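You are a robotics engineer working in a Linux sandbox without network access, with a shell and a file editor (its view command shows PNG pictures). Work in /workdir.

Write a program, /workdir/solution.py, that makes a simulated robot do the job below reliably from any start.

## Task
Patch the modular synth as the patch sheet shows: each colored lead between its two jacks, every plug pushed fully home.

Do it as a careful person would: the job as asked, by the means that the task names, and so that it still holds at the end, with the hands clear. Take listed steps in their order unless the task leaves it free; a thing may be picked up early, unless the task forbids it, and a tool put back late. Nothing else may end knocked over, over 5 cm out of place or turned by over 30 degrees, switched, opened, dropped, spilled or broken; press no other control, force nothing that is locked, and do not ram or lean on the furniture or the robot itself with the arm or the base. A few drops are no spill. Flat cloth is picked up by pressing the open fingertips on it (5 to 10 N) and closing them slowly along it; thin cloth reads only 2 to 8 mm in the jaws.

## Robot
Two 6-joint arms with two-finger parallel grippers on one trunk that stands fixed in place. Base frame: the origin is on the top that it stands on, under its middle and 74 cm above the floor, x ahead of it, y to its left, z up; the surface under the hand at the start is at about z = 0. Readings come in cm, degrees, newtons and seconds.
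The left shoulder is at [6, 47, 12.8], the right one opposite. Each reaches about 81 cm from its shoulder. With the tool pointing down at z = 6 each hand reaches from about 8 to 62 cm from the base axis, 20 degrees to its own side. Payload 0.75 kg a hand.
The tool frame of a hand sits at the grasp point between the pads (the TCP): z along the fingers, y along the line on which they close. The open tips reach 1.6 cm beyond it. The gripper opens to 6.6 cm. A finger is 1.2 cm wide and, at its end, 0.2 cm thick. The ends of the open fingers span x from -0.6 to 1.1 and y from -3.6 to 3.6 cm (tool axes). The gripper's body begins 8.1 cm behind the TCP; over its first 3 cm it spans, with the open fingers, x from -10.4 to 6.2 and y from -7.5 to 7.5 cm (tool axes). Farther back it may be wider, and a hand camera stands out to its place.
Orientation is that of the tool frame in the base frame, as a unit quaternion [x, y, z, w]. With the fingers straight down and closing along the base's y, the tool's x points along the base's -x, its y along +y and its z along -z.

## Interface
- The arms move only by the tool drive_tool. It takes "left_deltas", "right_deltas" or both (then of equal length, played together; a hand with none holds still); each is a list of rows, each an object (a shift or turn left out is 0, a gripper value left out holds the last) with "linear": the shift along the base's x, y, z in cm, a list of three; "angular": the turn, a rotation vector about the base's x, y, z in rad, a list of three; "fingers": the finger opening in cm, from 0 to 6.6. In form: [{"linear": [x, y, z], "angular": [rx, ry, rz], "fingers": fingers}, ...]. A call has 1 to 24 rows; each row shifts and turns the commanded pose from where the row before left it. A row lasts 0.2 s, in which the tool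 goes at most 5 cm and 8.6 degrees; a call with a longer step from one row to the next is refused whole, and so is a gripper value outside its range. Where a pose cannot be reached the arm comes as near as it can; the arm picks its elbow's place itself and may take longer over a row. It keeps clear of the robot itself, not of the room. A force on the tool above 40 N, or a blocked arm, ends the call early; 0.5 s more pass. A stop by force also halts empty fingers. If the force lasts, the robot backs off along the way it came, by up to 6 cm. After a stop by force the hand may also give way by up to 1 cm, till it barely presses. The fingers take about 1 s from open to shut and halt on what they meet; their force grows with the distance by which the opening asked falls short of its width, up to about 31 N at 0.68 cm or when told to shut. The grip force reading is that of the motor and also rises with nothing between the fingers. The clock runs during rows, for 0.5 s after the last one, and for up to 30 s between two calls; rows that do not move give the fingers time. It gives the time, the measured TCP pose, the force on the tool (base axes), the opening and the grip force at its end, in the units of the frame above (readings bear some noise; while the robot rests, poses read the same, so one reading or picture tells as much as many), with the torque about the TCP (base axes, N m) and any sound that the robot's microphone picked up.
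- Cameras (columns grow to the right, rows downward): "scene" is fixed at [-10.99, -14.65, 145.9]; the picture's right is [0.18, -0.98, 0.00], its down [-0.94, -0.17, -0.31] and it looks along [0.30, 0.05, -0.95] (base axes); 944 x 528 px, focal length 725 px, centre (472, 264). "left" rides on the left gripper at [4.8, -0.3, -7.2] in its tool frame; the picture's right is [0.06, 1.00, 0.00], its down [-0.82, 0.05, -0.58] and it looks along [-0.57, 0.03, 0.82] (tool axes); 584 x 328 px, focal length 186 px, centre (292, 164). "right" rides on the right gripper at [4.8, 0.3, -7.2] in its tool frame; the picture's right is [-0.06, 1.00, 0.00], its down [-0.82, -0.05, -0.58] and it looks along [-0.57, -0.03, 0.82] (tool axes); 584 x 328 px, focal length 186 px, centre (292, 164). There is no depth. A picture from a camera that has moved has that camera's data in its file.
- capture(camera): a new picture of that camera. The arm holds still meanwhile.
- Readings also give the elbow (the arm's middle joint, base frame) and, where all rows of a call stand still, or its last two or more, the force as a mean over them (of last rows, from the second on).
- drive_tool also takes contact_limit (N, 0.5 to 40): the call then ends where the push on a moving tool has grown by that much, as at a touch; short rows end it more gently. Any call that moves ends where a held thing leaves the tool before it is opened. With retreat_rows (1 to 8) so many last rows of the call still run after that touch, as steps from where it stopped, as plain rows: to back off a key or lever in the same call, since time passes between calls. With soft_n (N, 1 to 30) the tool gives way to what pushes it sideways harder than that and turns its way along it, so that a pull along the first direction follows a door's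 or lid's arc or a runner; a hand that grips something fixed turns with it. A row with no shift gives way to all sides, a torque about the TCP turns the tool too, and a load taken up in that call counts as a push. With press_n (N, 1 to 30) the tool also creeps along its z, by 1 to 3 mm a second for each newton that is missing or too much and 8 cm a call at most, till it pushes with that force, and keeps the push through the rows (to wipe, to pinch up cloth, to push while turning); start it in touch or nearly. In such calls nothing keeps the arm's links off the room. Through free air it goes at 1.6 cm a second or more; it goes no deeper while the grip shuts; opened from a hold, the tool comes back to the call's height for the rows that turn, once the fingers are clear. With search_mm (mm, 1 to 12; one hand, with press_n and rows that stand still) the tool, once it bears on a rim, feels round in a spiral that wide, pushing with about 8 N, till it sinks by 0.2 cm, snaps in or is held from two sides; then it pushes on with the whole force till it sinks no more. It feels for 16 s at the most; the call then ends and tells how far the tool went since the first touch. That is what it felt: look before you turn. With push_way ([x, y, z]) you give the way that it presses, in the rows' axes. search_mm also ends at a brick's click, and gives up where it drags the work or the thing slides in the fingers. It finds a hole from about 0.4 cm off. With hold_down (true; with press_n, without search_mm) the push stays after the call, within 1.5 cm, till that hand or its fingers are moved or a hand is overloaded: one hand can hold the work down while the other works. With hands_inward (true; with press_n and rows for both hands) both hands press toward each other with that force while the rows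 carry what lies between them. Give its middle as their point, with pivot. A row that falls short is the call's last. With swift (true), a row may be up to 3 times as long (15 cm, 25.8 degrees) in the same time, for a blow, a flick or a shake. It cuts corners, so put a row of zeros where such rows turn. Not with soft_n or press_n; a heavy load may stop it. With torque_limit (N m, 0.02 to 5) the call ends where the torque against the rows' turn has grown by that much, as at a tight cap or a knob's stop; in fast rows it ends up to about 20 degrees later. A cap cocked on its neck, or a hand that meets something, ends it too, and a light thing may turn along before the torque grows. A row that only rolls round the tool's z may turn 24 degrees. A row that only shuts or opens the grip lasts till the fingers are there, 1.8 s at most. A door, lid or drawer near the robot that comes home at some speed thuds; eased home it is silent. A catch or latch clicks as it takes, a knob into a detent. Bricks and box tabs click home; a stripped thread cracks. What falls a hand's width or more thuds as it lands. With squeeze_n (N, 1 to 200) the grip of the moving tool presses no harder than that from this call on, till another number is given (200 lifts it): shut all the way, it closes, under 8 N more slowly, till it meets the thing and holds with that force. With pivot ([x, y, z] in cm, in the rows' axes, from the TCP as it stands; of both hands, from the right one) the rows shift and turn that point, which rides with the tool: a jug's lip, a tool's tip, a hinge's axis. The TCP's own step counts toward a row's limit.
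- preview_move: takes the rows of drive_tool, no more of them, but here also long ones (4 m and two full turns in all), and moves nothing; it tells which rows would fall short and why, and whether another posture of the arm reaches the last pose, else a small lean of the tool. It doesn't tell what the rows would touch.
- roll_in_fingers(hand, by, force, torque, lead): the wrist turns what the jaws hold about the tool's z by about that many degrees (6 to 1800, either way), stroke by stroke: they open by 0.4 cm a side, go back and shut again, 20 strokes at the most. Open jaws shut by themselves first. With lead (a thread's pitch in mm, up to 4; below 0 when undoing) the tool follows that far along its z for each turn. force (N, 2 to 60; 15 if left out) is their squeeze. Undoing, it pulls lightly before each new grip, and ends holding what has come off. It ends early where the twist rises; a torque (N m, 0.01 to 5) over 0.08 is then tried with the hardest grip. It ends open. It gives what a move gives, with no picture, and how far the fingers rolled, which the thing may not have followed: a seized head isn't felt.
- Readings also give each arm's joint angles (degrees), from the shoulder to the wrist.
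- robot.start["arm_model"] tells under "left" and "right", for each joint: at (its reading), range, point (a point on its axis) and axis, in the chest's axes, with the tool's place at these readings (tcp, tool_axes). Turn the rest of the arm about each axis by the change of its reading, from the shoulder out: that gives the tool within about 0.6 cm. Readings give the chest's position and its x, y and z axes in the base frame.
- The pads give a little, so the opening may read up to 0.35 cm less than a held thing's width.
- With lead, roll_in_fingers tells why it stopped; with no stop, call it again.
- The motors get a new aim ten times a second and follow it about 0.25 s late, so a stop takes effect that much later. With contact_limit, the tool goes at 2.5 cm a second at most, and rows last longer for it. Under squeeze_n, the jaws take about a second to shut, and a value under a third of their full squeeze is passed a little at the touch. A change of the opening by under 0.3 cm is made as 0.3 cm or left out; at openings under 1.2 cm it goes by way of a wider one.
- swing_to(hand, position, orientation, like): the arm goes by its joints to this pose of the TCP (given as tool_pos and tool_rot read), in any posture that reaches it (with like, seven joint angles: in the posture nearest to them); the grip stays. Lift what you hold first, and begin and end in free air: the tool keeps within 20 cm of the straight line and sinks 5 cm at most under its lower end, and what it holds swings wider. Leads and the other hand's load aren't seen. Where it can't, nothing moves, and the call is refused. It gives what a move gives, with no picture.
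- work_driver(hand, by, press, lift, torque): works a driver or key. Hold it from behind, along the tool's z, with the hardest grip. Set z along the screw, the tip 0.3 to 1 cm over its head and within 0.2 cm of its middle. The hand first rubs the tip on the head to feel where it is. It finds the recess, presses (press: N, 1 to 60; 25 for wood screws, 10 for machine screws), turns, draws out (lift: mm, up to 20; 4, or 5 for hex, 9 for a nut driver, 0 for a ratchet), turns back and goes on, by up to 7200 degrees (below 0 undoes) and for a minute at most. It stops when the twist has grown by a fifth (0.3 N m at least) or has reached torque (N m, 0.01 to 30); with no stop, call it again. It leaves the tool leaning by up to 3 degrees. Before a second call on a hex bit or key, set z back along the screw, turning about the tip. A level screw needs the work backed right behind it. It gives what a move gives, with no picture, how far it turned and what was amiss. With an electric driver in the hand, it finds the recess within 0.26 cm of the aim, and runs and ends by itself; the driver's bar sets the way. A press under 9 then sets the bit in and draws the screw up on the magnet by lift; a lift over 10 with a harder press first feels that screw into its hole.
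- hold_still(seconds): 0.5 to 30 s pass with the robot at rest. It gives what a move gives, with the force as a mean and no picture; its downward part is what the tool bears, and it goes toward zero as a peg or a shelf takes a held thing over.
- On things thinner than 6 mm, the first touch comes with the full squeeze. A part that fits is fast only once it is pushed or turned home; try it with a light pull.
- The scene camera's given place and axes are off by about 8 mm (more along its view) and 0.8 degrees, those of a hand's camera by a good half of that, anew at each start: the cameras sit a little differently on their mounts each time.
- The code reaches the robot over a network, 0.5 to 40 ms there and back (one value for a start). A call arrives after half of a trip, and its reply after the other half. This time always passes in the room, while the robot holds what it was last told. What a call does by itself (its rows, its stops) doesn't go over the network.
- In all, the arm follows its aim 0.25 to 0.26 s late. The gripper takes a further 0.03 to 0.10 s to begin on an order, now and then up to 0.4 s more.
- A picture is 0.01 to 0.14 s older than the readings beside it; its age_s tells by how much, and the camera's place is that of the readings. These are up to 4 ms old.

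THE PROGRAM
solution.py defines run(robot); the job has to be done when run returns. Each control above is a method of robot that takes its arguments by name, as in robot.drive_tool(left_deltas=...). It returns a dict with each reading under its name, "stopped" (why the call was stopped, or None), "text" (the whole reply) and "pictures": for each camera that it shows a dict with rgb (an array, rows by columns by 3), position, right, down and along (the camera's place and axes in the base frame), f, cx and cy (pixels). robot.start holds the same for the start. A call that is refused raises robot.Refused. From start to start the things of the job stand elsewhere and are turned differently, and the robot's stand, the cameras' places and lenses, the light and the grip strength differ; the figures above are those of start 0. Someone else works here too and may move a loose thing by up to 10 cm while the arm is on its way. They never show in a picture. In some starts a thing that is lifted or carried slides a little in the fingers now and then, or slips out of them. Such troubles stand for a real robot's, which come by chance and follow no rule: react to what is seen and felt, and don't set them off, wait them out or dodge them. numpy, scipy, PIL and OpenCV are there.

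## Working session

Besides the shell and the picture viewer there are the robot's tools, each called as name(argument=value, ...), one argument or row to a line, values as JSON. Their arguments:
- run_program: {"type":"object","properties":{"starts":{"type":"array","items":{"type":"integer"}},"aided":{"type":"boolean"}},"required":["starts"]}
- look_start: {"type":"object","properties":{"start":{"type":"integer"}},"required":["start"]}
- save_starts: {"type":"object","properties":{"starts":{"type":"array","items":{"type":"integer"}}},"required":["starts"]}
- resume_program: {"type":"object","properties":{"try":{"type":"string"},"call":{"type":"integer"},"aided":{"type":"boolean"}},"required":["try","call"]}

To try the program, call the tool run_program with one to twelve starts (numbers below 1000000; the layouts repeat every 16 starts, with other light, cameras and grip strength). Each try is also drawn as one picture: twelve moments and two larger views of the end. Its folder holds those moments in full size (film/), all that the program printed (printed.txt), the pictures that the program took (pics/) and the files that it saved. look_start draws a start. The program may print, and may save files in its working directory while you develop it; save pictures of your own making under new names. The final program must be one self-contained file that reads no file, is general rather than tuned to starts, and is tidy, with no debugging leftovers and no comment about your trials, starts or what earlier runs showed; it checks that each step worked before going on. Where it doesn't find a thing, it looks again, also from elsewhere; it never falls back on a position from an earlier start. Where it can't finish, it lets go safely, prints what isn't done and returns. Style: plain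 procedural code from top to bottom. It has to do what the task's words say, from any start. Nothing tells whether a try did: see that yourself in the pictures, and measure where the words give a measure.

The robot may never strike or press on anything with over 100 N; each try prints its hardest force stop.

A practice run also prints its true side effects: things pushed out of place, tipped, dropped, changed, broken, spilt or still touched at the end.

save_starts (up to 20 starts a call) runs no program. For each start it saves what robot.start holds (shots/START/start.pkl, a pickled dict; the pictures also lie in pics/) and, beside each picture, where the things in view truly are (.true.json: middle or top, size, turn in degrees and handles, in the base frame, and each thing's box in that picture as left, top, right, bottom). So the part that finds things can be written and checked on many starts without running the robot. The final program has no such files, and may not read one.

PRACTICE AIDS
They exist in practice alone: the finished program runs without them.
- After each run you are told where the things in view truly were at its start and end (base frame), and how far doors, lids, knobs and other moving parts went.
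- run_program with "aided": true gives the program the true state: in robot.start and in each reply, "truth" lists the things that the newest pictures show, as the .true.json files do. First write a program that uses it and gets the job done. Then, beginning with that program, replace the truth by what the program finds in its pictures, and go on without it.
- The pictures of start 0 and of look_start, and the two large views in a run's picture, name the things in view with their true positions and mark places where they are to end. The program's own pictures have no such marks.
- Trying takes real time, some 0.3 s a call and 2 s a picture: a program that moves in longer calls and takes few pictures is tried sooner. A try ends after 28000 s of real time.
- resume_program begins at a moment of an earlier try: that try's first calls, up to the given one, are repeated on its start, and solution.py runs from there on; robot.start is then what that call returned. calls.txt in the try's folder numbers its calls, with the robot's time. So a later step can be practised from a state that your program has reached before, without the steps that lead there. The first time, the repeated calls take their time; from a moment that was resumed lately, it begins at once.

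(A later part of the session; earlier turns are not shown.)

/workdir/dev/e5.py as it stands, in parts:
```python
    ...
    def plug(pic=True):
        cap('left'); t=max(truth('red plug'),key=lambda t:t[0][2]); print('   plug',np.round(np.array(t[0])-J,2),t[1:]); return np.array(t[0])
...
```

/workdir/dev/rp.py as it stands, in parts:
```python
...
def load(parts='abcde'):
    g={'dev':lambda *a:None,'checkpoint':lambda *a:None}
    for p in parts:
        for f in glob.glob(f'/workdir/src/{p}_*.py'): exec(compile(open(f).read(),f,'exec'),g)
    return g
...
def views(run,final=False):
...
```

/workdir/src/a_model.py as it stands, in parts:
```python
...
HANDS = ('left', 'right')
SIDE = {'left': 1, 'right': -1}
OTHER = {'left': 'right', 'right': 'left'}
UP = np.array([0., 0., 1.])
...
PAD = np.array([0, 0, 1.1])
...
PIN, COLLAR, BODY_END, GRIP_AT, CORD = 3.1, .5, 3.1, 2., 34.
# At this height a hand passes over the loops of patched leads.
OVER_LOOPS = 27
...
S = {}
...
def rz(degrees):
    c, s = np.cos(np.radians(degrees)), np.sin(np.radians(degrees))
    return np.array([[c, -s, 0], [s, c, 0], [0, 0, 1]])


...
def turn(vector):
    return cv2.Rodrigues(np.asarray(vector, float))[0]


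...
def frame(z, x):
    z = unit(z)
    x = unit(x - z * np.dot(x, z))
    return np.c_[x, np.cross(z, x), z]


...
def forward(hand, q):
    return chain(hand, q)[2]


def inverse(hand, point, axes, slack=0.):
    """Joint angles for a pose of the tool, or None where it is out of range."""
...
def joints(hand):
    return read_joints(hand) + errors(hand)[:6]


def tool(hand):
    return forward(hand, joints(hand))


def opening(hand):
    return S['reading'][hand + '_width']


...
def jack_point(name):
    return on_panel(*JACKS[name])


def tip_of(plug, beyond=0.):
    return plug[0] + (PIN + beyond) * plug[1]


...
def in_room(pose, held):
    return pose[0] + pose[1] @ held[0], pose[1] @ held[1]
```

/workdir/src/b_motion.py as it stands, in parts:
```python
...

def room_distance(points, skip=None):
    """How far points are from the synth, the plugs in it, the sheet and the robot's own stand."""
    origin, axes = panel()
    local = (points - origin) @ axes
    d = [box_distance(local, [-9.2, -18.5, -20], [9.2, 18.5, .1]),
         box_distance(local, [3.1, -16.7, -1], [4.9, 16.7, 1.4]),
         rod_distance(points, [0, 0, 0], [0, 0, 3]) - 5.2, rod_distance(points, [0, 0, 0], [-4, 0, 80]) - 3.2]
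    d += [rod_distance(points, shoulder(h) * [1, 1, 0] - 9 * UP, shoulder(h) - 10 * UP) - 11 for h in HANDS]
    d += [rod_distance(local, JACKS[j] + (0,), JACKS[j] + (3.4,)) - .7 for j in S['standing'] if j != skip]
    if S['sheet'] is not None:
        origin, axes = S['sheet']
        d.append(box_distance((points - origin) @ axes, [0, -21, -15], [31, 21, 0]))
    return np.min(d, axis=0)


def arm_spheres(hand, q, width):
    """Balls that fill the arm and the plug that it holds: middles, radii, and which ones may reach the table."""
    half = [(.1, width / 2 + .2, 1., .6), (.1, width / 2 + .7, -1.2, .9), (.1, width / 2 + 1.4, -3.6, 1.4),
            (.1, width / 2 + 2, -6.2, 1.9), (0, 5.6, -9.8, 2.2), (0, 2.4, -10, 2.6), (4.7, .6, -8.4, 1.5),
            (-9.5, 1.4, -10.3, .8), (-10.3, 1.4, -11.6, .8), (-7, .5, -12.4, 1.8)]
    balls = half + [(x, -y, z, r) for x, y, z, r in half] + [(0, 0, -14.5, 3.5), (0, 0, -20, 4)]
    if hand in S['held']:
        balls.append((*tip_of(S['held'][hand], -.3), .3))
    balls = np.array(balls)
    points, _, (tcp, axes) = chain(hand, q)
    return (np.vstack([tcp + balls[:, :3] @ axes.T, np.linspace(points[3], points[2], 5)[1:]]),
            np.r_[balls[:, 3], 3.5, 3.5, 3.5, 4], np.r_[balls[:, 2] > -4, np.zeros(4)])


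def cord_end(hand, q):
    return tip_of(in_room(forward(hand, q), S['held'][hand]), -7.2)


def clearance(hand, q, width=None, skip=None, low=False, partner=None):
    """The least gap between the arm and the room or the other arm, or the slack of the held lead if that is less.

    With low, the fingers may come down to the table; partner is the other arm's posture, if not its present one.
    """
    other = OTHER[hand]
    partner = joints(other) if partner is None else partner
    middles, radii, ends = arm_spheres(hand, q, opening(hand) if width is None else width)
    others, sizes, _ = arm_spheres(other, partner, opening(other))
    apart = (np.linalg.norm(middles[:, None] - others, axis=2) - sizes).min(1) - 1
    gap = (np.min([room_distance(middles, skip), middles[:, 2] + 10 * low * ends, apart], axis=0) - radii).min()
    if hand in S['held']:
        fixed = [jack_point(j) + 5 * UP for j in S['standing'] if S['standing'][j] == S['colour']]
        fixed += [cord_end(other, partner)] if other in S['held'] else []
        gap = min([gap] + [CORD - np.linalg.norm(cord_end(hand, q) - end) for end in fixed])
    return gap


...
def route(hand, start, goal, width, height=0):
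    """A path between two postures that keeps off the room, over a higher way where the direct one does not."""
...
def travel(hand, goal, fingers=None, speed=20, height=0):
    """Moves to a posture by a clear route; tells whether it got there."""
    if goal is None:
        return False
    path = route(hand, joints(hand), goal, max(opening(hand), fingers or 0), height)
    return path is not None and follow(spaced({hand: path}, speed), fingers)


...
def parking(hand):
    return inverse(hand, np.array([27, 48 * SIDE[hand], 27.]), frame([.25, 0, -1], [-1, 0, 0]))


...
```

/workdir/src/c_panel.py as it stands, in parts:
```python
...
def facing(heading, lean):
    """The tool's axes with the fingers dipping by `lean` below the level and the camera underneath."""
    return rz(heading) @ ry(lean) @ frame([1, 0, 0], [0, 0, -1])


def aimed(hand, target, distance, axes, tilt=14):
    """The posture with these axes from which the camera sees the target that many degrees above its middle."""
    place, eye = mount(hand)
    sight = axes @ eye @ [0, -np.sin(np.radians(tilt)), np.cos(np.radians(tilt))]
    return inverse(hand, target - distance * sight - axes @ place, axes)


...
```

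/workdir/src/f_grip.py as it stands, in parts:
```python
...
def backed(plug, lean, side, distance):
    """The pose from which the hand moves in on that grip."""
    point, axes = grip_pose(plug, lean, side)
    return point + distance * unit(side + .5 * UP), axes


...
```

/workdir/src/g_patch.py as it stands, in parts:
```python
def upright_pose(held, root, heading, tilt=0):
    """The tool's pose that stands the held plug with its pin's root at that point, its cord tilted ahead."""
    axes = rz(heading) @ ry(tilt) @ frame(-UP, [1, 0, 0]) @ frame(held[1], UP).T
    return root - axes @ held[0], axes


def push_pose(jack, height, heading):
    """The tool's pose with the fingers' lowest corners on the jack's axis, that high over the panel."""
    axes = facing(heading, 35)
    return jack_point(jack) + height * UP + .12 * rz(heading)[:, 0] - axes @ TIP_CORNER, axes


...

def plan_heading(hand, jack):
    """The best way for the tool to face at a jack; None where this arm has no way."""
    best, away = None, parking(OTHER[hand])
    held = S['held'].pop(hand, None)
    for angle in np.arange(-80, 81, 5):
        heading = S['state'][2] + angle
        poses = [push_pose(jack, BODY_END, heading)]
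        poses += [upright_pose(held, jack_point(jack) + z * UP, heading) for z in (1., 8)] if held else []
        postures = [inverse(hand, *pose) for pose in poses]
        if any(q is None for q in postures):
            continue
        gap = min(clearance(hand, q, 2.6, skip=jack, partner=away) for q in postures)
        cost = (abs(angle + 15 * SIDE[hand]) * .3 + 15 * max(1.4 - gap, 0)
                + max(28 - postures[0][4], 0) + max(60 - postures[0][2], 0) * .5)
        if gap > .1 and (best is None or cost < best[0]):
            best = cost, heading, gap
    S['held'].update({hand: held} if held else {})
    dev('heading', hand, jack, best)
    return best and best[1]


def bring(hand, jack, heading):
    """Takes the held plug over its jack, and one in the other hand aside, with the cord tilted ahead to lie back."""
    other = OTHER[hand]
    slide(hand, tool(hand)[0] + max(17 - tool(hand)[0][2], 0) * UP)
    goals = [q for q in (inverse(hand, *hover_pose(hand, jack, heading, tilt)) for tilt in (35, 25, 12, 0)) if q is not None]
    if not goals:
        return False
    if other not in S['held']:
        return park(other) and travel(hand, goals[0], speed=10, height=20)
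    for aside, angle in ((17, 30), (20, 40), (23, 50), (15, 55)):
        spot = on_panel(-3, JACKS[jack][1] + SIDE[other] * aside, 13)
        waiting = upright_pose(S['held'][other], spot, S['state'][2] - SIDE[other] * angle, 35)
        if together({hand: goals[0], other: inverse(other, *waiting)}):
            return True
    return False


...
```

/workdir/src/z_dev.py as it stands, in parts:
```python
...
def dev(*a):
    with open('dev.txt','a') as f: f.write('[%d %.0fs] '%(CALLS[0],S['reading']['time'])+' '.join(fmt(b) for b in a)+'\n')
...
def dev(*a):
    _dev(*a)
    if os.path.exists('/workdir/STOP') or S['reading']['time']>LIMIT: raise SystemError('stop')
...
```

View /workdir/v/m.png

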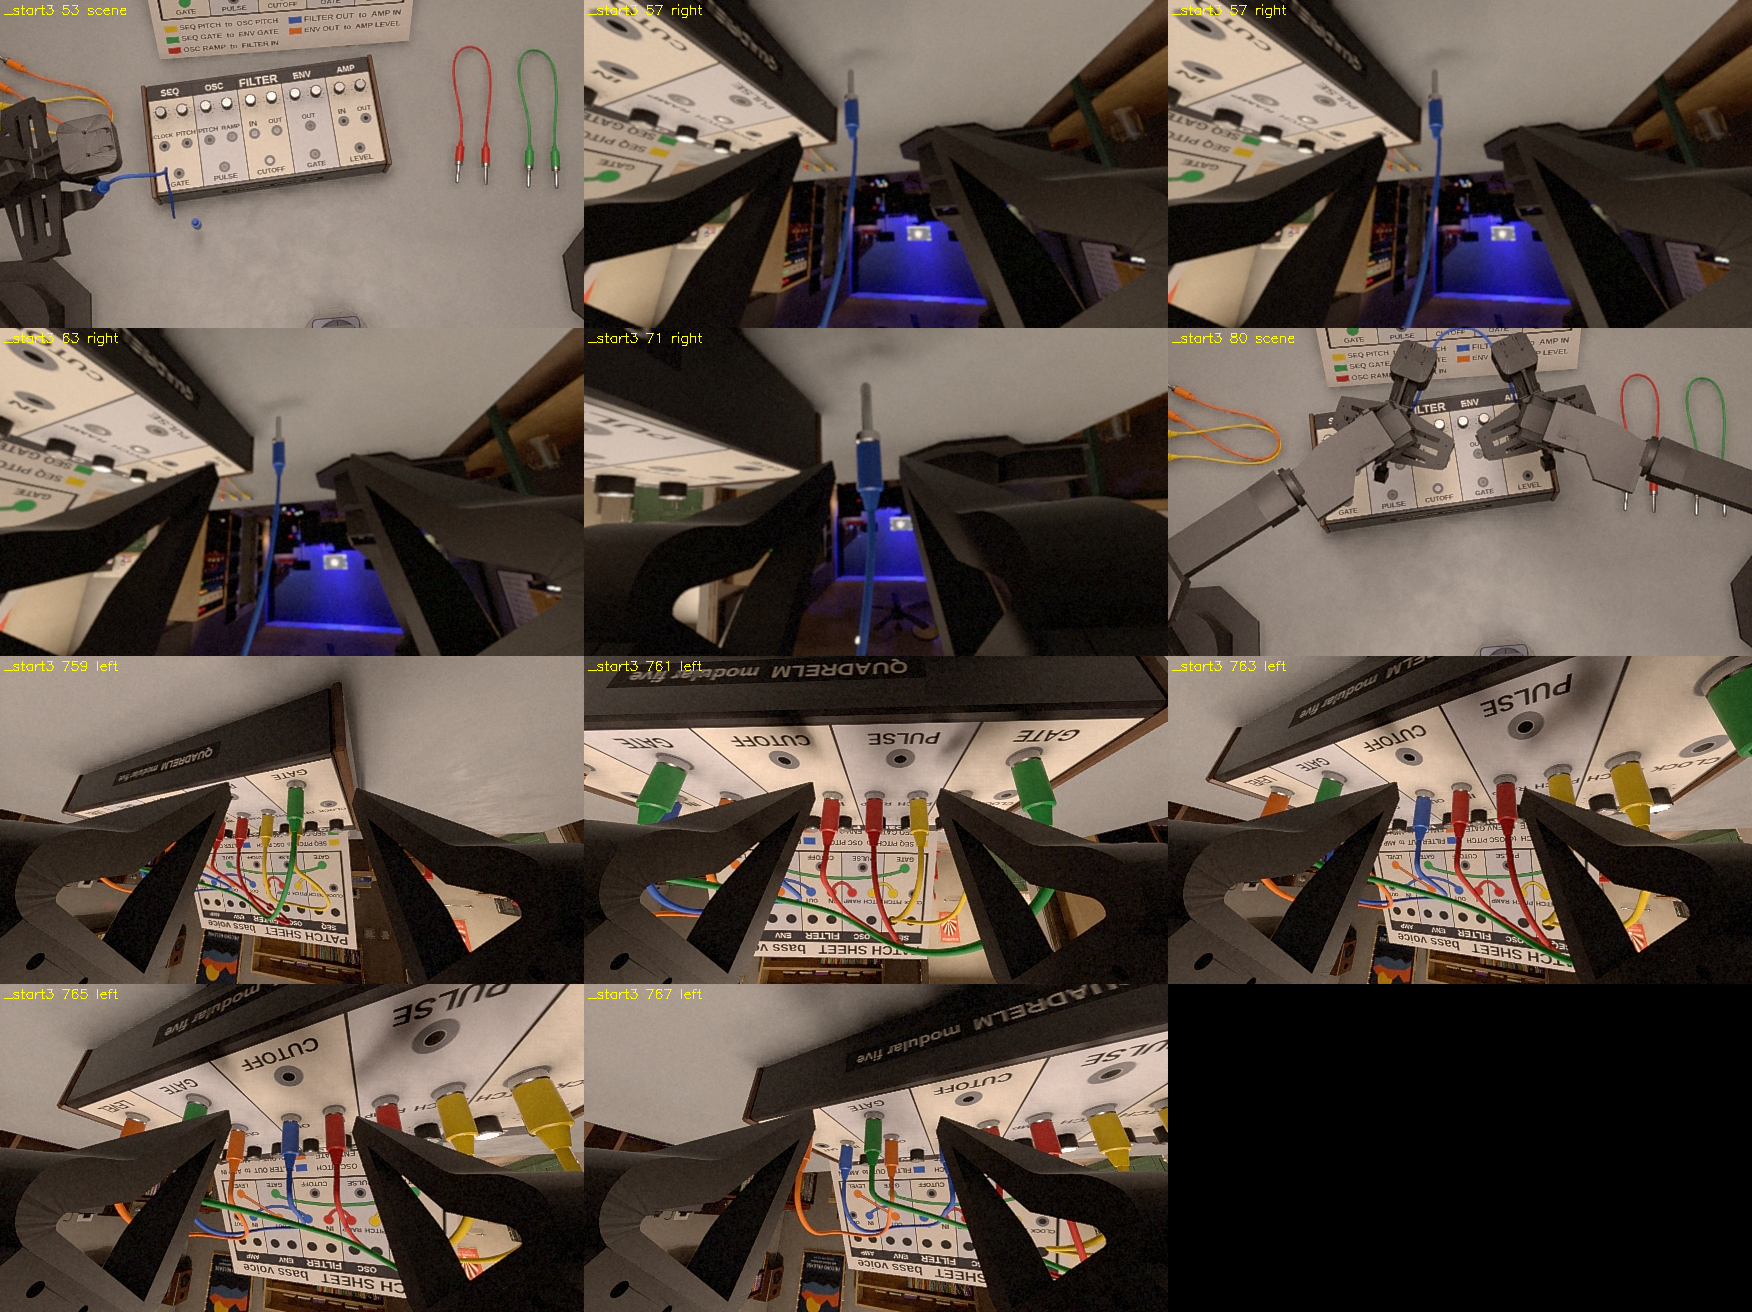

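```bash
cd /workdir && cp -r src old/src_026 && cat > t35.py <<'E'
from dev.rp import *
import json,time
V=list(views('012_start0',True))
S['state'][3:]=0
S['held']={}; S['sheet']=None; S['colour']=None
P=['OSC RAMP', 'FILTER IN','ENV OUT', 'AMP LEVEL','SEQ PITCH', 'OSC PITCH','FILTER OUT', 'AMP IN']
S['standing']={j:'x' for j in P}
L=[]
for k in range(16):
    T=json.load(open(glob.glob(f'/workdir/shots/{k}/pics/*scene.true.json')[0]))['things']
    y=[t for t in T if 'synth' in t['name']][0]; L.append([*y['centre'][:2],y['yaw']+90])
print(np.array(L).T)
def plan(hand,plug,partner):
    first=frame(plug[1],rz(SIDE[hand]*100)[:,0])[:,0]
    for a in sorted(range(-180,180,10),key=abs):
        side=turn(plug[1]*np.radians(a))@first
        postures=[inverse(hand,*backed(plug,35,side,d)) for d in (0,6)]
        if all(q is not None for q in postures) and np.abs(postures[0]-postures[1]).max()<60:
            if min(clearance(hand,q,3.2,low=True,partner=partner) for q in postures)>.5: return a
    return None
rng=np.random.default_rng(0)
for z in (6,10):
 for fy in (8,14,19,23,27):
  row=''
  for fx in (11,15,19):
    ok=[[],[]]
    for n in range(80):
        S['state'][:3]=L[n%16]; hand=HANDS[(n//16)%2]; s=-SIDE[hand]
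        tilt=np.radians(rng.uniform(0,20) if n<48 else rng.uniform(30,80)); az=rng.uniform(0,360)
        way=rz(az)@[np.sin(tilt),0,-np.cos(tilt)]
        mid=np.array([fx,s*fy,z])+rng.normal(0,1,3)*[2.5,2.5,.7]
        ok[n>=48].append(plan(hand,(mid+2*way,way),parking(OTHER[hand])) is not None)
    row+='   x%d %.2f %.2f'%(fx,np.mean(ok[0]),np.mean(ok[1]))
  print('z',z,'y',fy,row,flush=True)
E
time python3 t35.py
```

```text
[[ 31.3  32.5  31.7  33.5  30.3  30.2  31.7  29.6  30.5  30.   30.3  31.4  33.6  31.1  32.8  31.5]
 [ -9.3  -9.1 -10.1   8.1   6.1  -6.3 -11.6   1.5  -6.4  -0.4   0.7  -5.5   0.7 -10.4  -3.2 -11.5]
 [-10.    0.    2.    4.   -4.  -16.  -11.    9.  -15.    1.  -13.    0.   -4.   -1.   -4.   14. ]]
z 6 y 8    x11 0.98 0.75   x15 0.92 0.75   x19 0.58 0.78
z 6 y 14    x11 0.98 0.56   x15 0.98 0.75   x19 0.62 0.62
z 6 y 19    x11 1.00 0.47   x15 0.85 0.41   x19 0.69 0.56
z 6 y 23    x11 0.94 0.47   x15 0.92 0.28   x19 0.75 0.34
z 6 y 27    x11 0.85 0.31   x15 0.73 0.31   x19 0.50 0.25
z 10 y 8    x11 1.00 0.78   x15 1.00 0.84   x19 1.00 0.88
z 10 y 14    x11 1.00 0.69   x15 1.00 0.75   x19 1.00 0.81
z 10 y 19    x11 1.00 0.66   x15 1.00 0.47   x19 1.00 0.38
z 10 y 23    x11 0.98 0.38   x15 0.98 0.44   x19 0.94 0.47
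z 10 y 27    x11 0.79 0.31   x15 0.77 0.47   x19 0.71 0.25
real	0m20.749s
user	0m20.511s
sys	0m0.130s
```

```bash
cd /workdir && cat > t36.py <<'E'
from dev.rp import *
V=list(views('012_start0',True))
S['state'][3:]=0; S['state'][:3]=[31,0,0]
S['held']={}; S['sheet']=None; S['colour']=None; S['standing']={}
hand='right'
for fy in (11,15,19):
  foot=np.array([14,fy,10.]); plug=(foot-2*UP,-UP)
  print('y',fy)
  for h in (50,60,70,80,90,100):
    qs=[inverse(hand,*backed(plug,35,-rz(h)[:,0],d)) for d in (0,1.8,6)]
    print('  grip',h,[None if q is None else np.round(q[2:]).astype(int).tolist()+[round(clearance(hand,q,3.2,partner=parking('left')),1)] for q in qs])
  for h in (60,75,90):
    out=[]
    for d,p in ((28,50),(28,40),(28,60),(21,50)):
        q=aimed(hand,foot,d,facing(h,p),22); out.append(None if q is None else np.round(q[2:]).astype(int).tolist()+[round(clearance(hand,q,6.6,partner=parking('left')),1)])
    print('  view',h,out)
  for h in (45,85,125):
    out=[]
    for dz in (31,34,37):
        q=inverse('left',foot-rz(-h)@[6,0,-dz],facing(-h,65)); out.append(None if q is None else np.round(q).astype(int).tolist()+[round(clearance('left',q,1.2,partner=parking('right')),1)])
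    print('  hold',h,out)
E
python3 t36.py; grep -h -A0 "hanging" runs/026_start3/dev.txt runs/025_start5/dev.txt | awk 'NR%3==0' | cut -c1-150
```

```text
y 11
  grip 50 [[93, -70, 37, 94, np.float64(-2.6)], [96, -70, 38, 95, np.float64(-2.6)], [101, -69, 42, 96, np.float64(-2.2)]]
  grip 60 [[98, -74, 26, 92, np.float64(0.4)], [101, -75, 27, 93, np.float64(0.6)], [108, -74, 29, 93, np.float64(-2.1)]]
  grip 70 [[101, -77, 14, 87, np.float64(2.5)], [105, -78, 15, 88, np.float64(1.3)], [112, -78, 16, 89, np.float64(-0.6)]]
  grip 80 [None, None, None]
  grip 90 [None, None, [113, 78, 11, -85, np.float64(4.5)]]
  grip 100 [[100, 76, 21, -90, np.float64(5.5)], [103, 76, 22, -91, np.float64(5.8)], [110, 76, 24, -92, np.float64(7.2)]]
  view 60 [[98, -30, 55, 50, np.float64(-2.4)], [113, -50, 45, 72, np.float64(-1.0)], [79, -17, 69, 37, np.float64(-2.7)], [94, -29, 47, 48, np.float64(-2.1)]]
  view 75 [[104, -12, 44, 19, np.float64(2.5)], [121, -27, 27, 35, np.float64(3.9)], [85, -6, 63, 13, np.float64(1.5)], [99, -12, 38, 18, np.float64(1.1)]]
  view 90 [[104, 13, 45, -21, np.float64(7.3)], [121, 29, 27, -37, np.float64(8.6)], [84, 7, 64, -14, np.float64(5.8)], [99, 13, 38, -20, np.float64(5.0)]]
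  hold 45 [[95, -11, 69, -19, 104, 42, np.float64(9.8)], [95, -7, 58, -20, 111, 40, np.float64(9.8)], [95, 0, 43, -22, 119, 36, np.float64(9.9)]]
  hold 85 [[73, -17, 75, 5, 97, -11, np.float64(15.7)], [73, -13, 64, 5, 104, -10, np.float64(15.8)], [73, -8, 51, 6, 112, -9, np.float64(15.9)]]
  hold 125 [[56, -4, 62, 25, 111, -58, np.float64(17.1)], [56, 0, 49, 27, 118, -54, np.float64(17.2)], None]
y 15
  grip 50 [[81, -64, 39, 86, np.float64(-2.8)], [84, -64, 40, 88, np.float64(-4.2)], [90, -65, 43, 90, np.float64(-4.8)]]
  grip 60 [[87, -65, 27, 81, np.float64(-0.7)], [90, -66, 28, 83, np.float64(-1.3)], [98, -68, 30, 86, np.float64(-1.2)]]
  grip 70 [[90, -62, 16, 71, np.float64(2.1)], [94, -64, 16, 74, np.float64(1.9)], [102, -67, 17, 78, np.float64(0.5)]]
  grip 80 [None, None, None]
  grip 90 [[91, 52, 10, -58, np.float64(5.6)], [95, 56, 10, -62, np.float64(4.9)], [104, 61, 11, -67, np.float64(4.0)]]
  grip 100 [[89, 65, 21, -77, np.float64(6.1)], [93, 66, 22, -79, np.float64(6.3)], [100, 68, 23, -83, np.float64(6.5)]]
  view 60 [[88, -29, 56, 48, np.float64(-4.9)], [105, -48, 44, 69, np.float64(-4.4)], [67, -17, 72, 35, np.float64(-0.9)], [83, -28, 50, 46, np.float64(-1.0)]]
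  view 75 [[96, -12, 46, 19, np.float64(0.5)], [113, -27, 27, 35, np.float64(1.1)], [74, -6, 66, 13, np.float64(0.7)], [89, -11, 41, 18, np.float64(1.1)]]
  view 90 [[96, 12, 45, -18, np.float64(5.5)], [113, 26, 26, -33, np.float64(6.6)], [74, 6, 66, -12, np.float64(4.8)], [89, 11, 41, -17, np.float64(4.4)]]
  hold 45 [[96, -18, 76, -20, 105, 43, np.float64(13.6)], [96, -14, 65, -21, 111, 40, np.float64(13.6)], [96, -9, 53, -22, 118, 37, np.float64(13.7)]]
  hold 85 [[69, -23, 80, 7, 99, -13, np.float64(18.4)], [69, -19, 70, 7, 105, -13, np.float64(18.5)], [69, -15, 58, 7, 112, -12, np.float64(18.6)]]
  hold 125 [[51, -11, 69, 26, 112, -62, np.float64(19.8)], [51, -7, 58, 28, 118, -58, np.float64(19.9)], None]
y 19
  grip 50 [[67, -57, 42, 78, np.float64(-2.0)], [71, -58, 42, 80, np.float64(-2.2)], [78, -60, 44, 83, np.float64(-5.4)]]
  grip 60 [[73, -56, 30, 71, np.float64(0.4)], [78, -58, 30, 73, np.float64(-0.9)], [86, -61, 32, 78, np.float64(-3.2)]]
  grip 70 [[78, -48, 19, 57, np.float64(2.4)], [82, -51, 19, 60, np.float64(1.6)], [92, -56, 19, 66, np.float64(0.6)]]
  grip 80 [[80, -17, 12, 19, np.float64(5.0)], [84, -19, 11, 22, np.float64(4.7)], None]
  grip 90 [[79, 34, 14, -38, np.float64(6.4)], [84, 37, 13, -42, np.float64(6.9)], [93, 44, 12, -49, np.float64(5.1)]]
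  grip 100 [[76, 53, 23, -64, np.float64(6.1)], [81, 55, 23, -67, np.float64(6.5)], [90, 59, 24, -72, np.float64(7.1)]]
  view 60 [[78, -27, 58, 46, np.float64(-2.5)], [96, -46, 45, 66, np.float64(-4.4)], [52, -16, 77, 33, np.float64(-1.8)], [71, -26, 53, 43, np.float64(-2.1)]]
  view 75 [[86, -12, 48, 19, np.float64(-0.5)], [105, -26, 28, 33, np.float64(-0.8)], [61, -6, 70, 13, np.float64(2.3)], [78, -11, 44, 17, np.float64(3.2)]]
  view 90 [[86, 10, 47, -16, np.float64(4.7)], [105, 23, 27, -29, np.float64(5.1)], [61, 5, 70, -11, np.float64(5.0)], [78, 9, 44, -15, np.float64(5.3)]]
  hold 45 [[97, -25, 81, -20, 106, 43, np.float64(17.4)], [97, -21, 71, -21, 112, 41, np.float64(17.5)], [97, -16, 60, -22, 119, 38, np.float64(17.5)]]
  hold 85 [[64, -29, 84, 9, 101, -18, np.float64(21.5)], [64, -25, 75, 9, 107, -17, np.float64(21.6)], [64, -21, 63, 10, 114, -16, np.float64(21.7)]]
  hold 125 [[45, -16, 74, 27, 115, -67, np.float64(22.8)], [45, -12, 64, 29, 121, -63, np.float64(22.9)], None]
[61 106s]    hanging ([19.42 20.62  4.06] [-0.06 -0.17 -0.98]) 0.91 [17.13 26.74 40.33]
--
[204 286s]    hanging ([16.18 25.28  3.19] [-0.02 -0.3  -0.95]) 0.14 [15.95 27.23 40.51]
--
[381 500s]    hanging ([18.84 -6.11  5.5 ] [ 0.03  0.14 -0.99]) 2.33 [ 18.86 -12.41  40.21]
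[511 666s]    hanging ([16.73 21.17  4.07] [-0.05 -0.2  -0.98]) 0.93 [16.05 27.22 40.56]
--
--
--
[198 279s]    hanging ([20.59 12.67  3.99] [-0.09 -0.13 -0.99]) 0.83 [20.69 17.27 40.22]
[389 501s]    hanging ([  9.8  -15.61   5.89] [ 0.04  0.05 -1.  ]) 2.70 [  9.21 -20.87  40.05]
--
[593 748s]    hanging ([20.52 13.14  4.58] [-0.09 -0.13 -0.99]) 1.42 [20.66 17.33 40.66]
[744 929s]    hanging ([ 11.1  -14.07   5.38] [ 0.11  0.16 -0.98]) 2.24 [  9.16 -20.96  40.09]
[750 940s]    hanging ([ 11.58 -16.59   4.82] [ 0.08  0.18 -0.98]) 1.69 [  9.15 -20.97  40.21]
```

```bash
cd /workdir && python3 - <<'E'
import re
def sub(f,a,b,n=1):
    s=open(f).read(); assert s.count(a)>=1,(f,a); assert n!=1 or s.count(a)==1,(f,a,s.count(a)); open(f,'w').write(s.replace(a,b))
B='src/b_motion.py'
sub(B,'''def room_distance(points, skip=None):
    """How far points are from the synth, the plugs in it, the sheet and the robot's own stand."""''',
'''def room_distance(points, skip=None, tall=4):
    """How far points are from the synth, the plugs in it (up to that height), the sheet and the robot's stand."""''')
sub(B,"JACKS[j] + (3.4,)) - .7","JACKS[j] + (tall,)) - .65")
sub(B,'''    """Balls that fill the arm and the plug that it holds: middles, radii, and which ones may reach the table."""''',
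'''    """Balls that fill the arm: middles, radii, and which ones may reach the table."""''')
sub(B,'''    balls = half + [(x, -y, z, r) for x, y, z, r in half] + [(0, 0, -14.5, 3.5), (0, 0, -20, 4)]
    if hand in S['held']:
        balls.append((*tip_of(S['held'][hand], -.3), .3))
    balls = np.array(balls)
''','''    balls = np.array(half + [(x, -y, z, r) for x, y, z, r in half] + [(0, 0, -14.5, 3.5), (0, 0, -20, 4)])
''')
sub(B,'''        gap = min([gap] + [CORD - np.linalg.norm(cord_end(hand, q) - end) for end in fixed])
''','''        tip = tip_of(in_room(forward(hand, q), S['held'][hand]))
        gap = min([gap, room_distance(tip[None], skip)[0], tip[2] + 10 * low]
                  + [CORD - np.linalg.norm(cord_end(hand, q) - end) for end in fixed])
''')
sub(B,'''    """Moves to a posture by a clear route; tells whether it got there."""
    if goal is None:
        return False
    path = route(hand, joints(hand), goal, max(opening(hand), fingers or 0), height)
''','''    """Moves to a posture by a clear route, at that height unless it is near; tells whether it got there."""
    if goal is None:
        return False
    far = np.linalg.norm((forward(hand, goal)[0] - tool(hand)[0])[:2]) > 10
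    path = route(hand, joints(hand), goal, max(opening(hand), fingers or 0), height * far)
''')
G='src/g_patch.py'
s=open(G).read()
a=s.index('def plan_heading'); b=s.index('def bring')
s=s[:a]+'''def plan_heading(hand, jack):
    """The cost of the best way for the tool to face at a jack, and that way; None where this arm has no way."""
    held, best = S['held'].get(hand, USUAL_GRIP), (1000, None)
    for angle in np.arange(-80, 81, 5):
        heading = S['state'][2] + angle
        poses = [upright_pose(held, jack_point(jack) + z * UP, heading) for z in (1.6, 8)]
        postures = [inverse(hand, *pose) for pose in poses + [push_pose(jack, BODY_END, heading)]]
        if any(q is None for q in postures):
            continue
        middles, radii, _ = map(np.concatenate, zip(*[arm_spheres(hand, q, 2.6) for q in postures]))
        to_plugs, to_cords = [(room_distance(middles, jack, tall) - radii).min() for tall in (4.5, 10)]
        cost = (abs(angle + 15 * SIDE[hand]) * .3 + 15 * max(1.4 - to_plugs, 0) + 15 * max(.6 - to_cords, 0)
                + max(28 - postures[0][4], 0) + max(60 - postures[0][2], 0) * .5)
        if to_plugs > 0 and cost < best[0]:
            best = cost, heading
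            S['dbg'] = (angle, to_plugs, to_cords, postures[0][2])
    return best


'''+s[b:]
open(G,'w').write(s)
sub('src/a_model.py',"# At this height a hand","USUAL_GRIP = PAD + GRIP_AT * np.array([.82, 0, .57]), np.array([.82, 0, .57])\n# At this height a hand")
E
cat > t37.py <<'E'
from dev.rp import *
import json,itertools,functools,time
V=list(views('012_start0',True))
S['state'][3:]=0
S['held']={}; S['sheet']=None; S['colour']=None
P={'blue': ['FILTER OUT', 'AMP IN'],'yellow': ['SEQ PITCH', 'OSC PITCH'], 'red': ['OSC RAMP', 'FILTER IN'], 'orange': ['ENV OUT', 'AMP LEVEL'], 'green': ['SEQ GATE', 'ENV GATE']}
for k in range(16):
    T=json.load(open(glob.glob(f'/workdir/shots/{k}/pics/*scene.true.json')[0]))['things']
    y=[t for t in T if 'synth' in t['name']][0]
    S['state'][:3]=[*y['centre'][:2],y['yaw']+90]
    @functools.lru_cache(None)
    def cost(c,done):
        S['standing']={j:d for d in done|{c} for j in P[d]}
        out=[]
        for h,j in zip(HANDS,P[c]):
            S['dbg']=(0,0,0,0); r=plan_heading(h,j); out.append((r[0],)+S['dbg'])
        return out
    def total(o): return sum(x[0]**2 for i,c in enumerate(o) for x in cost(c,frozenset(o[:i])))
    t=time.time(); best=min(itertools.permutations(P),key=total)
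    for o in (tuple(P),best):
        print('%2d %5.1f %3.0f'%(k,*S['state'][1:3]),' '.join(c[0]+' '+' '.join('%2.0f/%3d/%4.1f'%(x[0],x[1],x[3]) for x in cost(c,frozenset(o[:i]))) for i,c in enumerate(o)),'%.0f'%total(o)**.5)
print(time.time()-t)
E
python3 t37.py
```

```text
 0  -9.3 -10 b  0/-15/ 2.9  0/ 15/ 2.9 y  9/-15/ 0.8  9/ 15/ 0.8 r 14/  0/ 0.8 14/  0/ 0.8 o  3/-20/ 0.9  0/ 15/ 2.9 g  0/-15/ 2.9  0/ 15/ 2.5 24
 0  -9.3 -10 b  0/-15/ 2.9  0/ 15/ 2.9 r  9/-15/ 0.8 14/  0/ 0.8 y  9/-15/ 0.8 14/  0/ 0.8 o  3/-20/ 0.9  0/ 15/ 2.9 g  0/-15/ 2.9  0/ 15/ 2.5 24
 1  -9.1   0 b  0/-15/ 2.9  0/ 15/ 2.9 y  9/-15/ 0.8  9/ 15/ 0.8 r 14/  0/ 0.8 14/  0/ 0.8 o 11/-20/ 0.9  0/ 15/ 2.9 g  0/-15/ 2.9  0/ 15/ 2.5 26
 1  -9.1   0 y  9/-15/ 0.8  9/ 15/ 0.8 o  6/-35/ 2.9  0/ 15/ 2.9 b  0/-15/ 2.6  4/ 20/ 0.8 r 14/  0/ 0.8 14/  0/ 0.8 g  0/-15/ 2.9  0/ 15/ 2.5 25
 2 -10.1   2 b  2/-20/ 2.9  0/ 15/ 2.9 y  9/-15/ 0.8  9/ 15/ 0.8 r 14/  0/ 0.8 14/  0/ 0.8 o 19/-25/ 0.5  0/ 15/ 2.9 g  0/-15/ 2.9  0/ 15/ 2.5 30
 2 -10.1   2 y  9/-15/ 0.8  9/ 15/ 0.8 o  8/-40/ 2.9  0/ 15/ 2.9 b  2/-20/ 2.6  4/ 20/ 0.8 r 14/  0/ 0.8 14/  0/ 0.8 g  0/-15/ 2.9  0/ 15/ 2.5 25
 3   8.1   4 b  0/-15/ 2.9  0/ 15/ 2.9 y  9/-15/ 0.8 10/ 35/ 1.2 r 14/  0/ 0.8 15/  5/ 0.5 o  0/-15/ 1.3  0/ 15/ 2.9 g  0/-15/ 2.9  0/ 15/ 2.5 25
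 3   8.1   4 y  9/-15/ 0.8  9/ 40/ 1.3 b  0/-15/ 2.9  0/ 15/ 2.9 r 14/  0/ 0.8 15/  5/ 0.5 o  0/-15/ 1.3  0/ 15/ 2.9 g  0/-15/ 2.9  0/ 15/ 2.5 25
 4   6.1  -4 b  0/-15/ 2.9  0/ 15/ 2.9 y  9/-15/ 0.8 10/ 35/ 1.2 r 14/  0/ 0.8 16/  5/ 0.5 o  0/-15/ 1.3  0/ 15/ 2.9 g  0/-15/ 2.9  0/ 15/ 1.7 25
 4   6.1  -4 y  9/-15/ 0.8  9/ 45/ 1.4 b  0/-15/ 2.9  0/ 15/ 2.9 r 14/  0/ 0.8 16/  5/ 0.5 o  0/-15/ 1.3  0/ 15/ 2.9 g  0/-15/ 2.9  0/ 15/ 1.7 25
 5  -6.3 -16 b  0/-15/ 2.9  0/ 15/ 2.9 y  9/-15/ 0.8  9/ 15/ 0.8 r 14/  0/ 0.8 14/  0/ 0.8 o  0/-15/ 1.3  0/ 15/ 2.9 g  0/-15/ 2.9  0/ 15/ 2.5 24
 5  -6.3 -16 b  0/-15/ 2.9  0/ 15/ 2.9 y  9/-15/ 0.8  9/ 15/ 0.8 r 14/  0/ 0.8 14/  0/ 0.8 o  0/-15/ 1.3  0/ 15/ 2.9 g  0/-15/ 2.9  0/ 15/ 2.5 24
 6 -11.6 -11 b  0/-15/ 2.9  0/ 15/ 2.9 y  9/-15/ 0.8  9/ 15/ 0.8 r 14/  0/ 0.8 14/  0/ 0.8 o  8/-20/ 0.9  0/ 15/ 2.9 g  0/-15/ 2.9  0/ 15/ 2.5 25
 6 -11.6 -11 o  5/-30/ 2.9  0/ 15/ 2.9 b  0/-15/ 2.6  4/ 20/ 0.8 r  9/-15/ 0.8 14/  0/ 0.8 y  9/-15/ 0.8 14/  0/ 0.8 g  0/-15/ 2.9  0/ 15/ 2.5 24
 7   1.5   9 b  0/-15/ 2.9  0/ 15/ 2.9 y  9/-15/ 0.8  9/ 15/ 0.8 r 14/  0/ 0.8 14/  0/ 0.8 o  0/-15/ 1.3  0/ 15/ 2.9 g  0/-15/ 2.9  0/ 15/ 2.5 24
 7   1.5   9 b  0/-15/ 2.9  0/ 15/ 2.9 y  9/-15/ 0.8  9/ 15/ 0.8 r 14/  0/ 0.8 14/  0/ 0.8 o  0/-15/ 1.3  0/ 15/ 2.9 g  0/-15/ 2.9  0/ 15/ 2.5 24
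 8  -6.4 -15 b  0/-15/ 2.9  0/ 15/ 2.9 y  9/-15/ 0.8  9/ 15/ 0.8 r 14/  0/ 0.8 14/  0/ 0.8 o  0/-15/ 1.3  0/ 15/ 2.9 g  0/-15/ 2.9  0/ 15/ 2.5 24
 8  -6.4 -15 b  0/-15/ 2.9  0/ 15/ 2.9 y  9/-15/ 0.8  9/ 15/ 0.8 r 14/  0/ 0.8 14/  0/ 0.8 o  0/-15/ 1.3  0/ 15/ 2.9 g  0/-15/ 2.9  0/ 15/ 2.5 24
 9  -0.4   1 b  0/-15/ 2.9  0/ 15/ 2.9 y  9/-15/ 0.8  9/ 15/ 0.8 r 14/  0/ 0.8 14/  0/ 0.8 o  0/-15/ 1.3  0/ 15/ 2.9 g  0/-15/ 2.9  0/ 15/ 2.5 24
 9  -0.4   1 b  0/-15/ 2.9  0/ 15/ 2.9 y  9/-15/ 0.8  9/ 15/ 0.8 r 14/  0/ 0.8 14/  0/ 0.8 o  0/-15/ 1.3  0/ 15/ 2.9 g  0/-15/ 2.9  0/ 15/ 2.5 24
10   0.7 -13 b  0/-15/ 2.9  0/ 15/ 2.9 y  9/-15/ 0.8  9/ 25/ 1.0 r 14/  0/ 0.8 14/  0/ 0.8 o  0/-15/ 1.3  0/ 15/ 2.9 g  0/-15/ 2.9  0/ 15/ 1.5 24
10   0.7 -13 y  9/-15/ 0.8  9/ 45/ 1.4 b  0/-15/ 2.9  0/ 15/ 2.9 r 14/  0/ 0.8 14/  0/ 0.8 o  0/-15/ 1.3  0/ 15/ 2.9 g  0/-15/ 2.9  0/ 15/ 1.5 24
11  -5.5   0 b  0/-15/ 2.9  0/ 15/ 2.9 y  9/-15/ 0.8  9/ 15/ 0.8 r 14/  0/ 0.8 14/  0/ 0.8 o  2/-20/ 0.9  0/ 15/ 2.9 g  0/-15/ 2.9  0/ 15/ 2.5 24
11  -5.5   0 b  0/-15/ 2.9  0/ 15/ 2.9 r  9/-15/ 0.8 14/  0/ 0.8 y  9/-15/ 0.8 14/  0/ 0.8 o  2/-20/ 0.9  0/ 15/ 2.9 g  0/-15/ 2.9  0/ 15/ 2.5 24
12   0.7  -4 b  0/-15/ 2.9  0/ 15/ 2.9 y  9/-15/ 0.8  9/ 15/ 0.8 r 14/  0/ 0.8 14/  0/ 0.8 o  0/-15/ 1.3  0/ 15/ 2.9 g  0/-15/ 2.9  0/ 15/ 2.5 24
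12   0.7  -4 b  0/-15/ 2.9  0/ 15/ 2.9 y  9/-15/ 0.8  9/ 15/ 0.8 r 14/  0/ 0.8 14/  0/ 0.8 o  0/-15/ 1.3  0/ 15/ 2.9 g  0/-15/ 2.9  0/ 15/ 2.5 24
13 -10.4  -1 b  1/-15/ 2.9  0/ 15/ 2.9 y  9/-15/ 0.8  9/ 15/ 0.8 r 14/  0/ 0.8 14/  0/ 0.8 o 16/-25/ 0.5  0/ 15/ 2.9 g  0/-15/ 2.9  0/ 15/ 2.5 29
13 -10.4  -1 y  9/-15/ 0.8  9/ 15/ 0.8 o  7/-35/ 2.9  0/ 15/ 2.9 b  1/-15/ 2.6  4/ 20/ 0.8 r 14/  0/ 0.8 14/  0/ 0.8 g  0/-15/ 2.9  0/ 15/ 2.5 25
14  -3.2  -4 b  0/-15/ 2.9  0/ 15/ 2.9 y  9/-15/ 0.8  9/ 15/ 0.8 r 14/  0/ 0.8 14/  0/ 0.8 o  0/-15/ 1.3  0/ 15/ 2.9 g  0/-15/ 2.9  0/ 15/ 2.5 24
14  -3.2  -4 b  0/-15/ 2.9  0/ 15/ 2.9 y  9/-15/ 0.8  9/ 15/ 0.8 r 14/  0/ 0.8 14/  0/ 0.8 o  0/-15/ 1.3  0/ 15/ 2.9 g  0/-15/ 2.9  0/ 15/ 2.5 24
15 -11.5  14 b  7/-35/ 2.9  3/  5/ 2.9 y  9/-15/ 0.8  9/ 15/ 0.8 r 20/ -5/ 0.5 14/  0/ 0.8 o 83/-70/-2.2  2/ 10/ 2.9 g  4/-30/ 1.6  0/ 15/ 2.5 88
15 -11.5  14 o 15/-60/ 2.9  2/ 10/ 2.9 b  7/-35/ 2.8 17/ 20/ 0.8 r  9/-15/ 0.8 14/  0/ 0.8 y  9/-15/ 0.8 14/  0/ 0.8 g  4/-30/ 1.6  0/ 15/ 2.5 34
6.289030313491821
```

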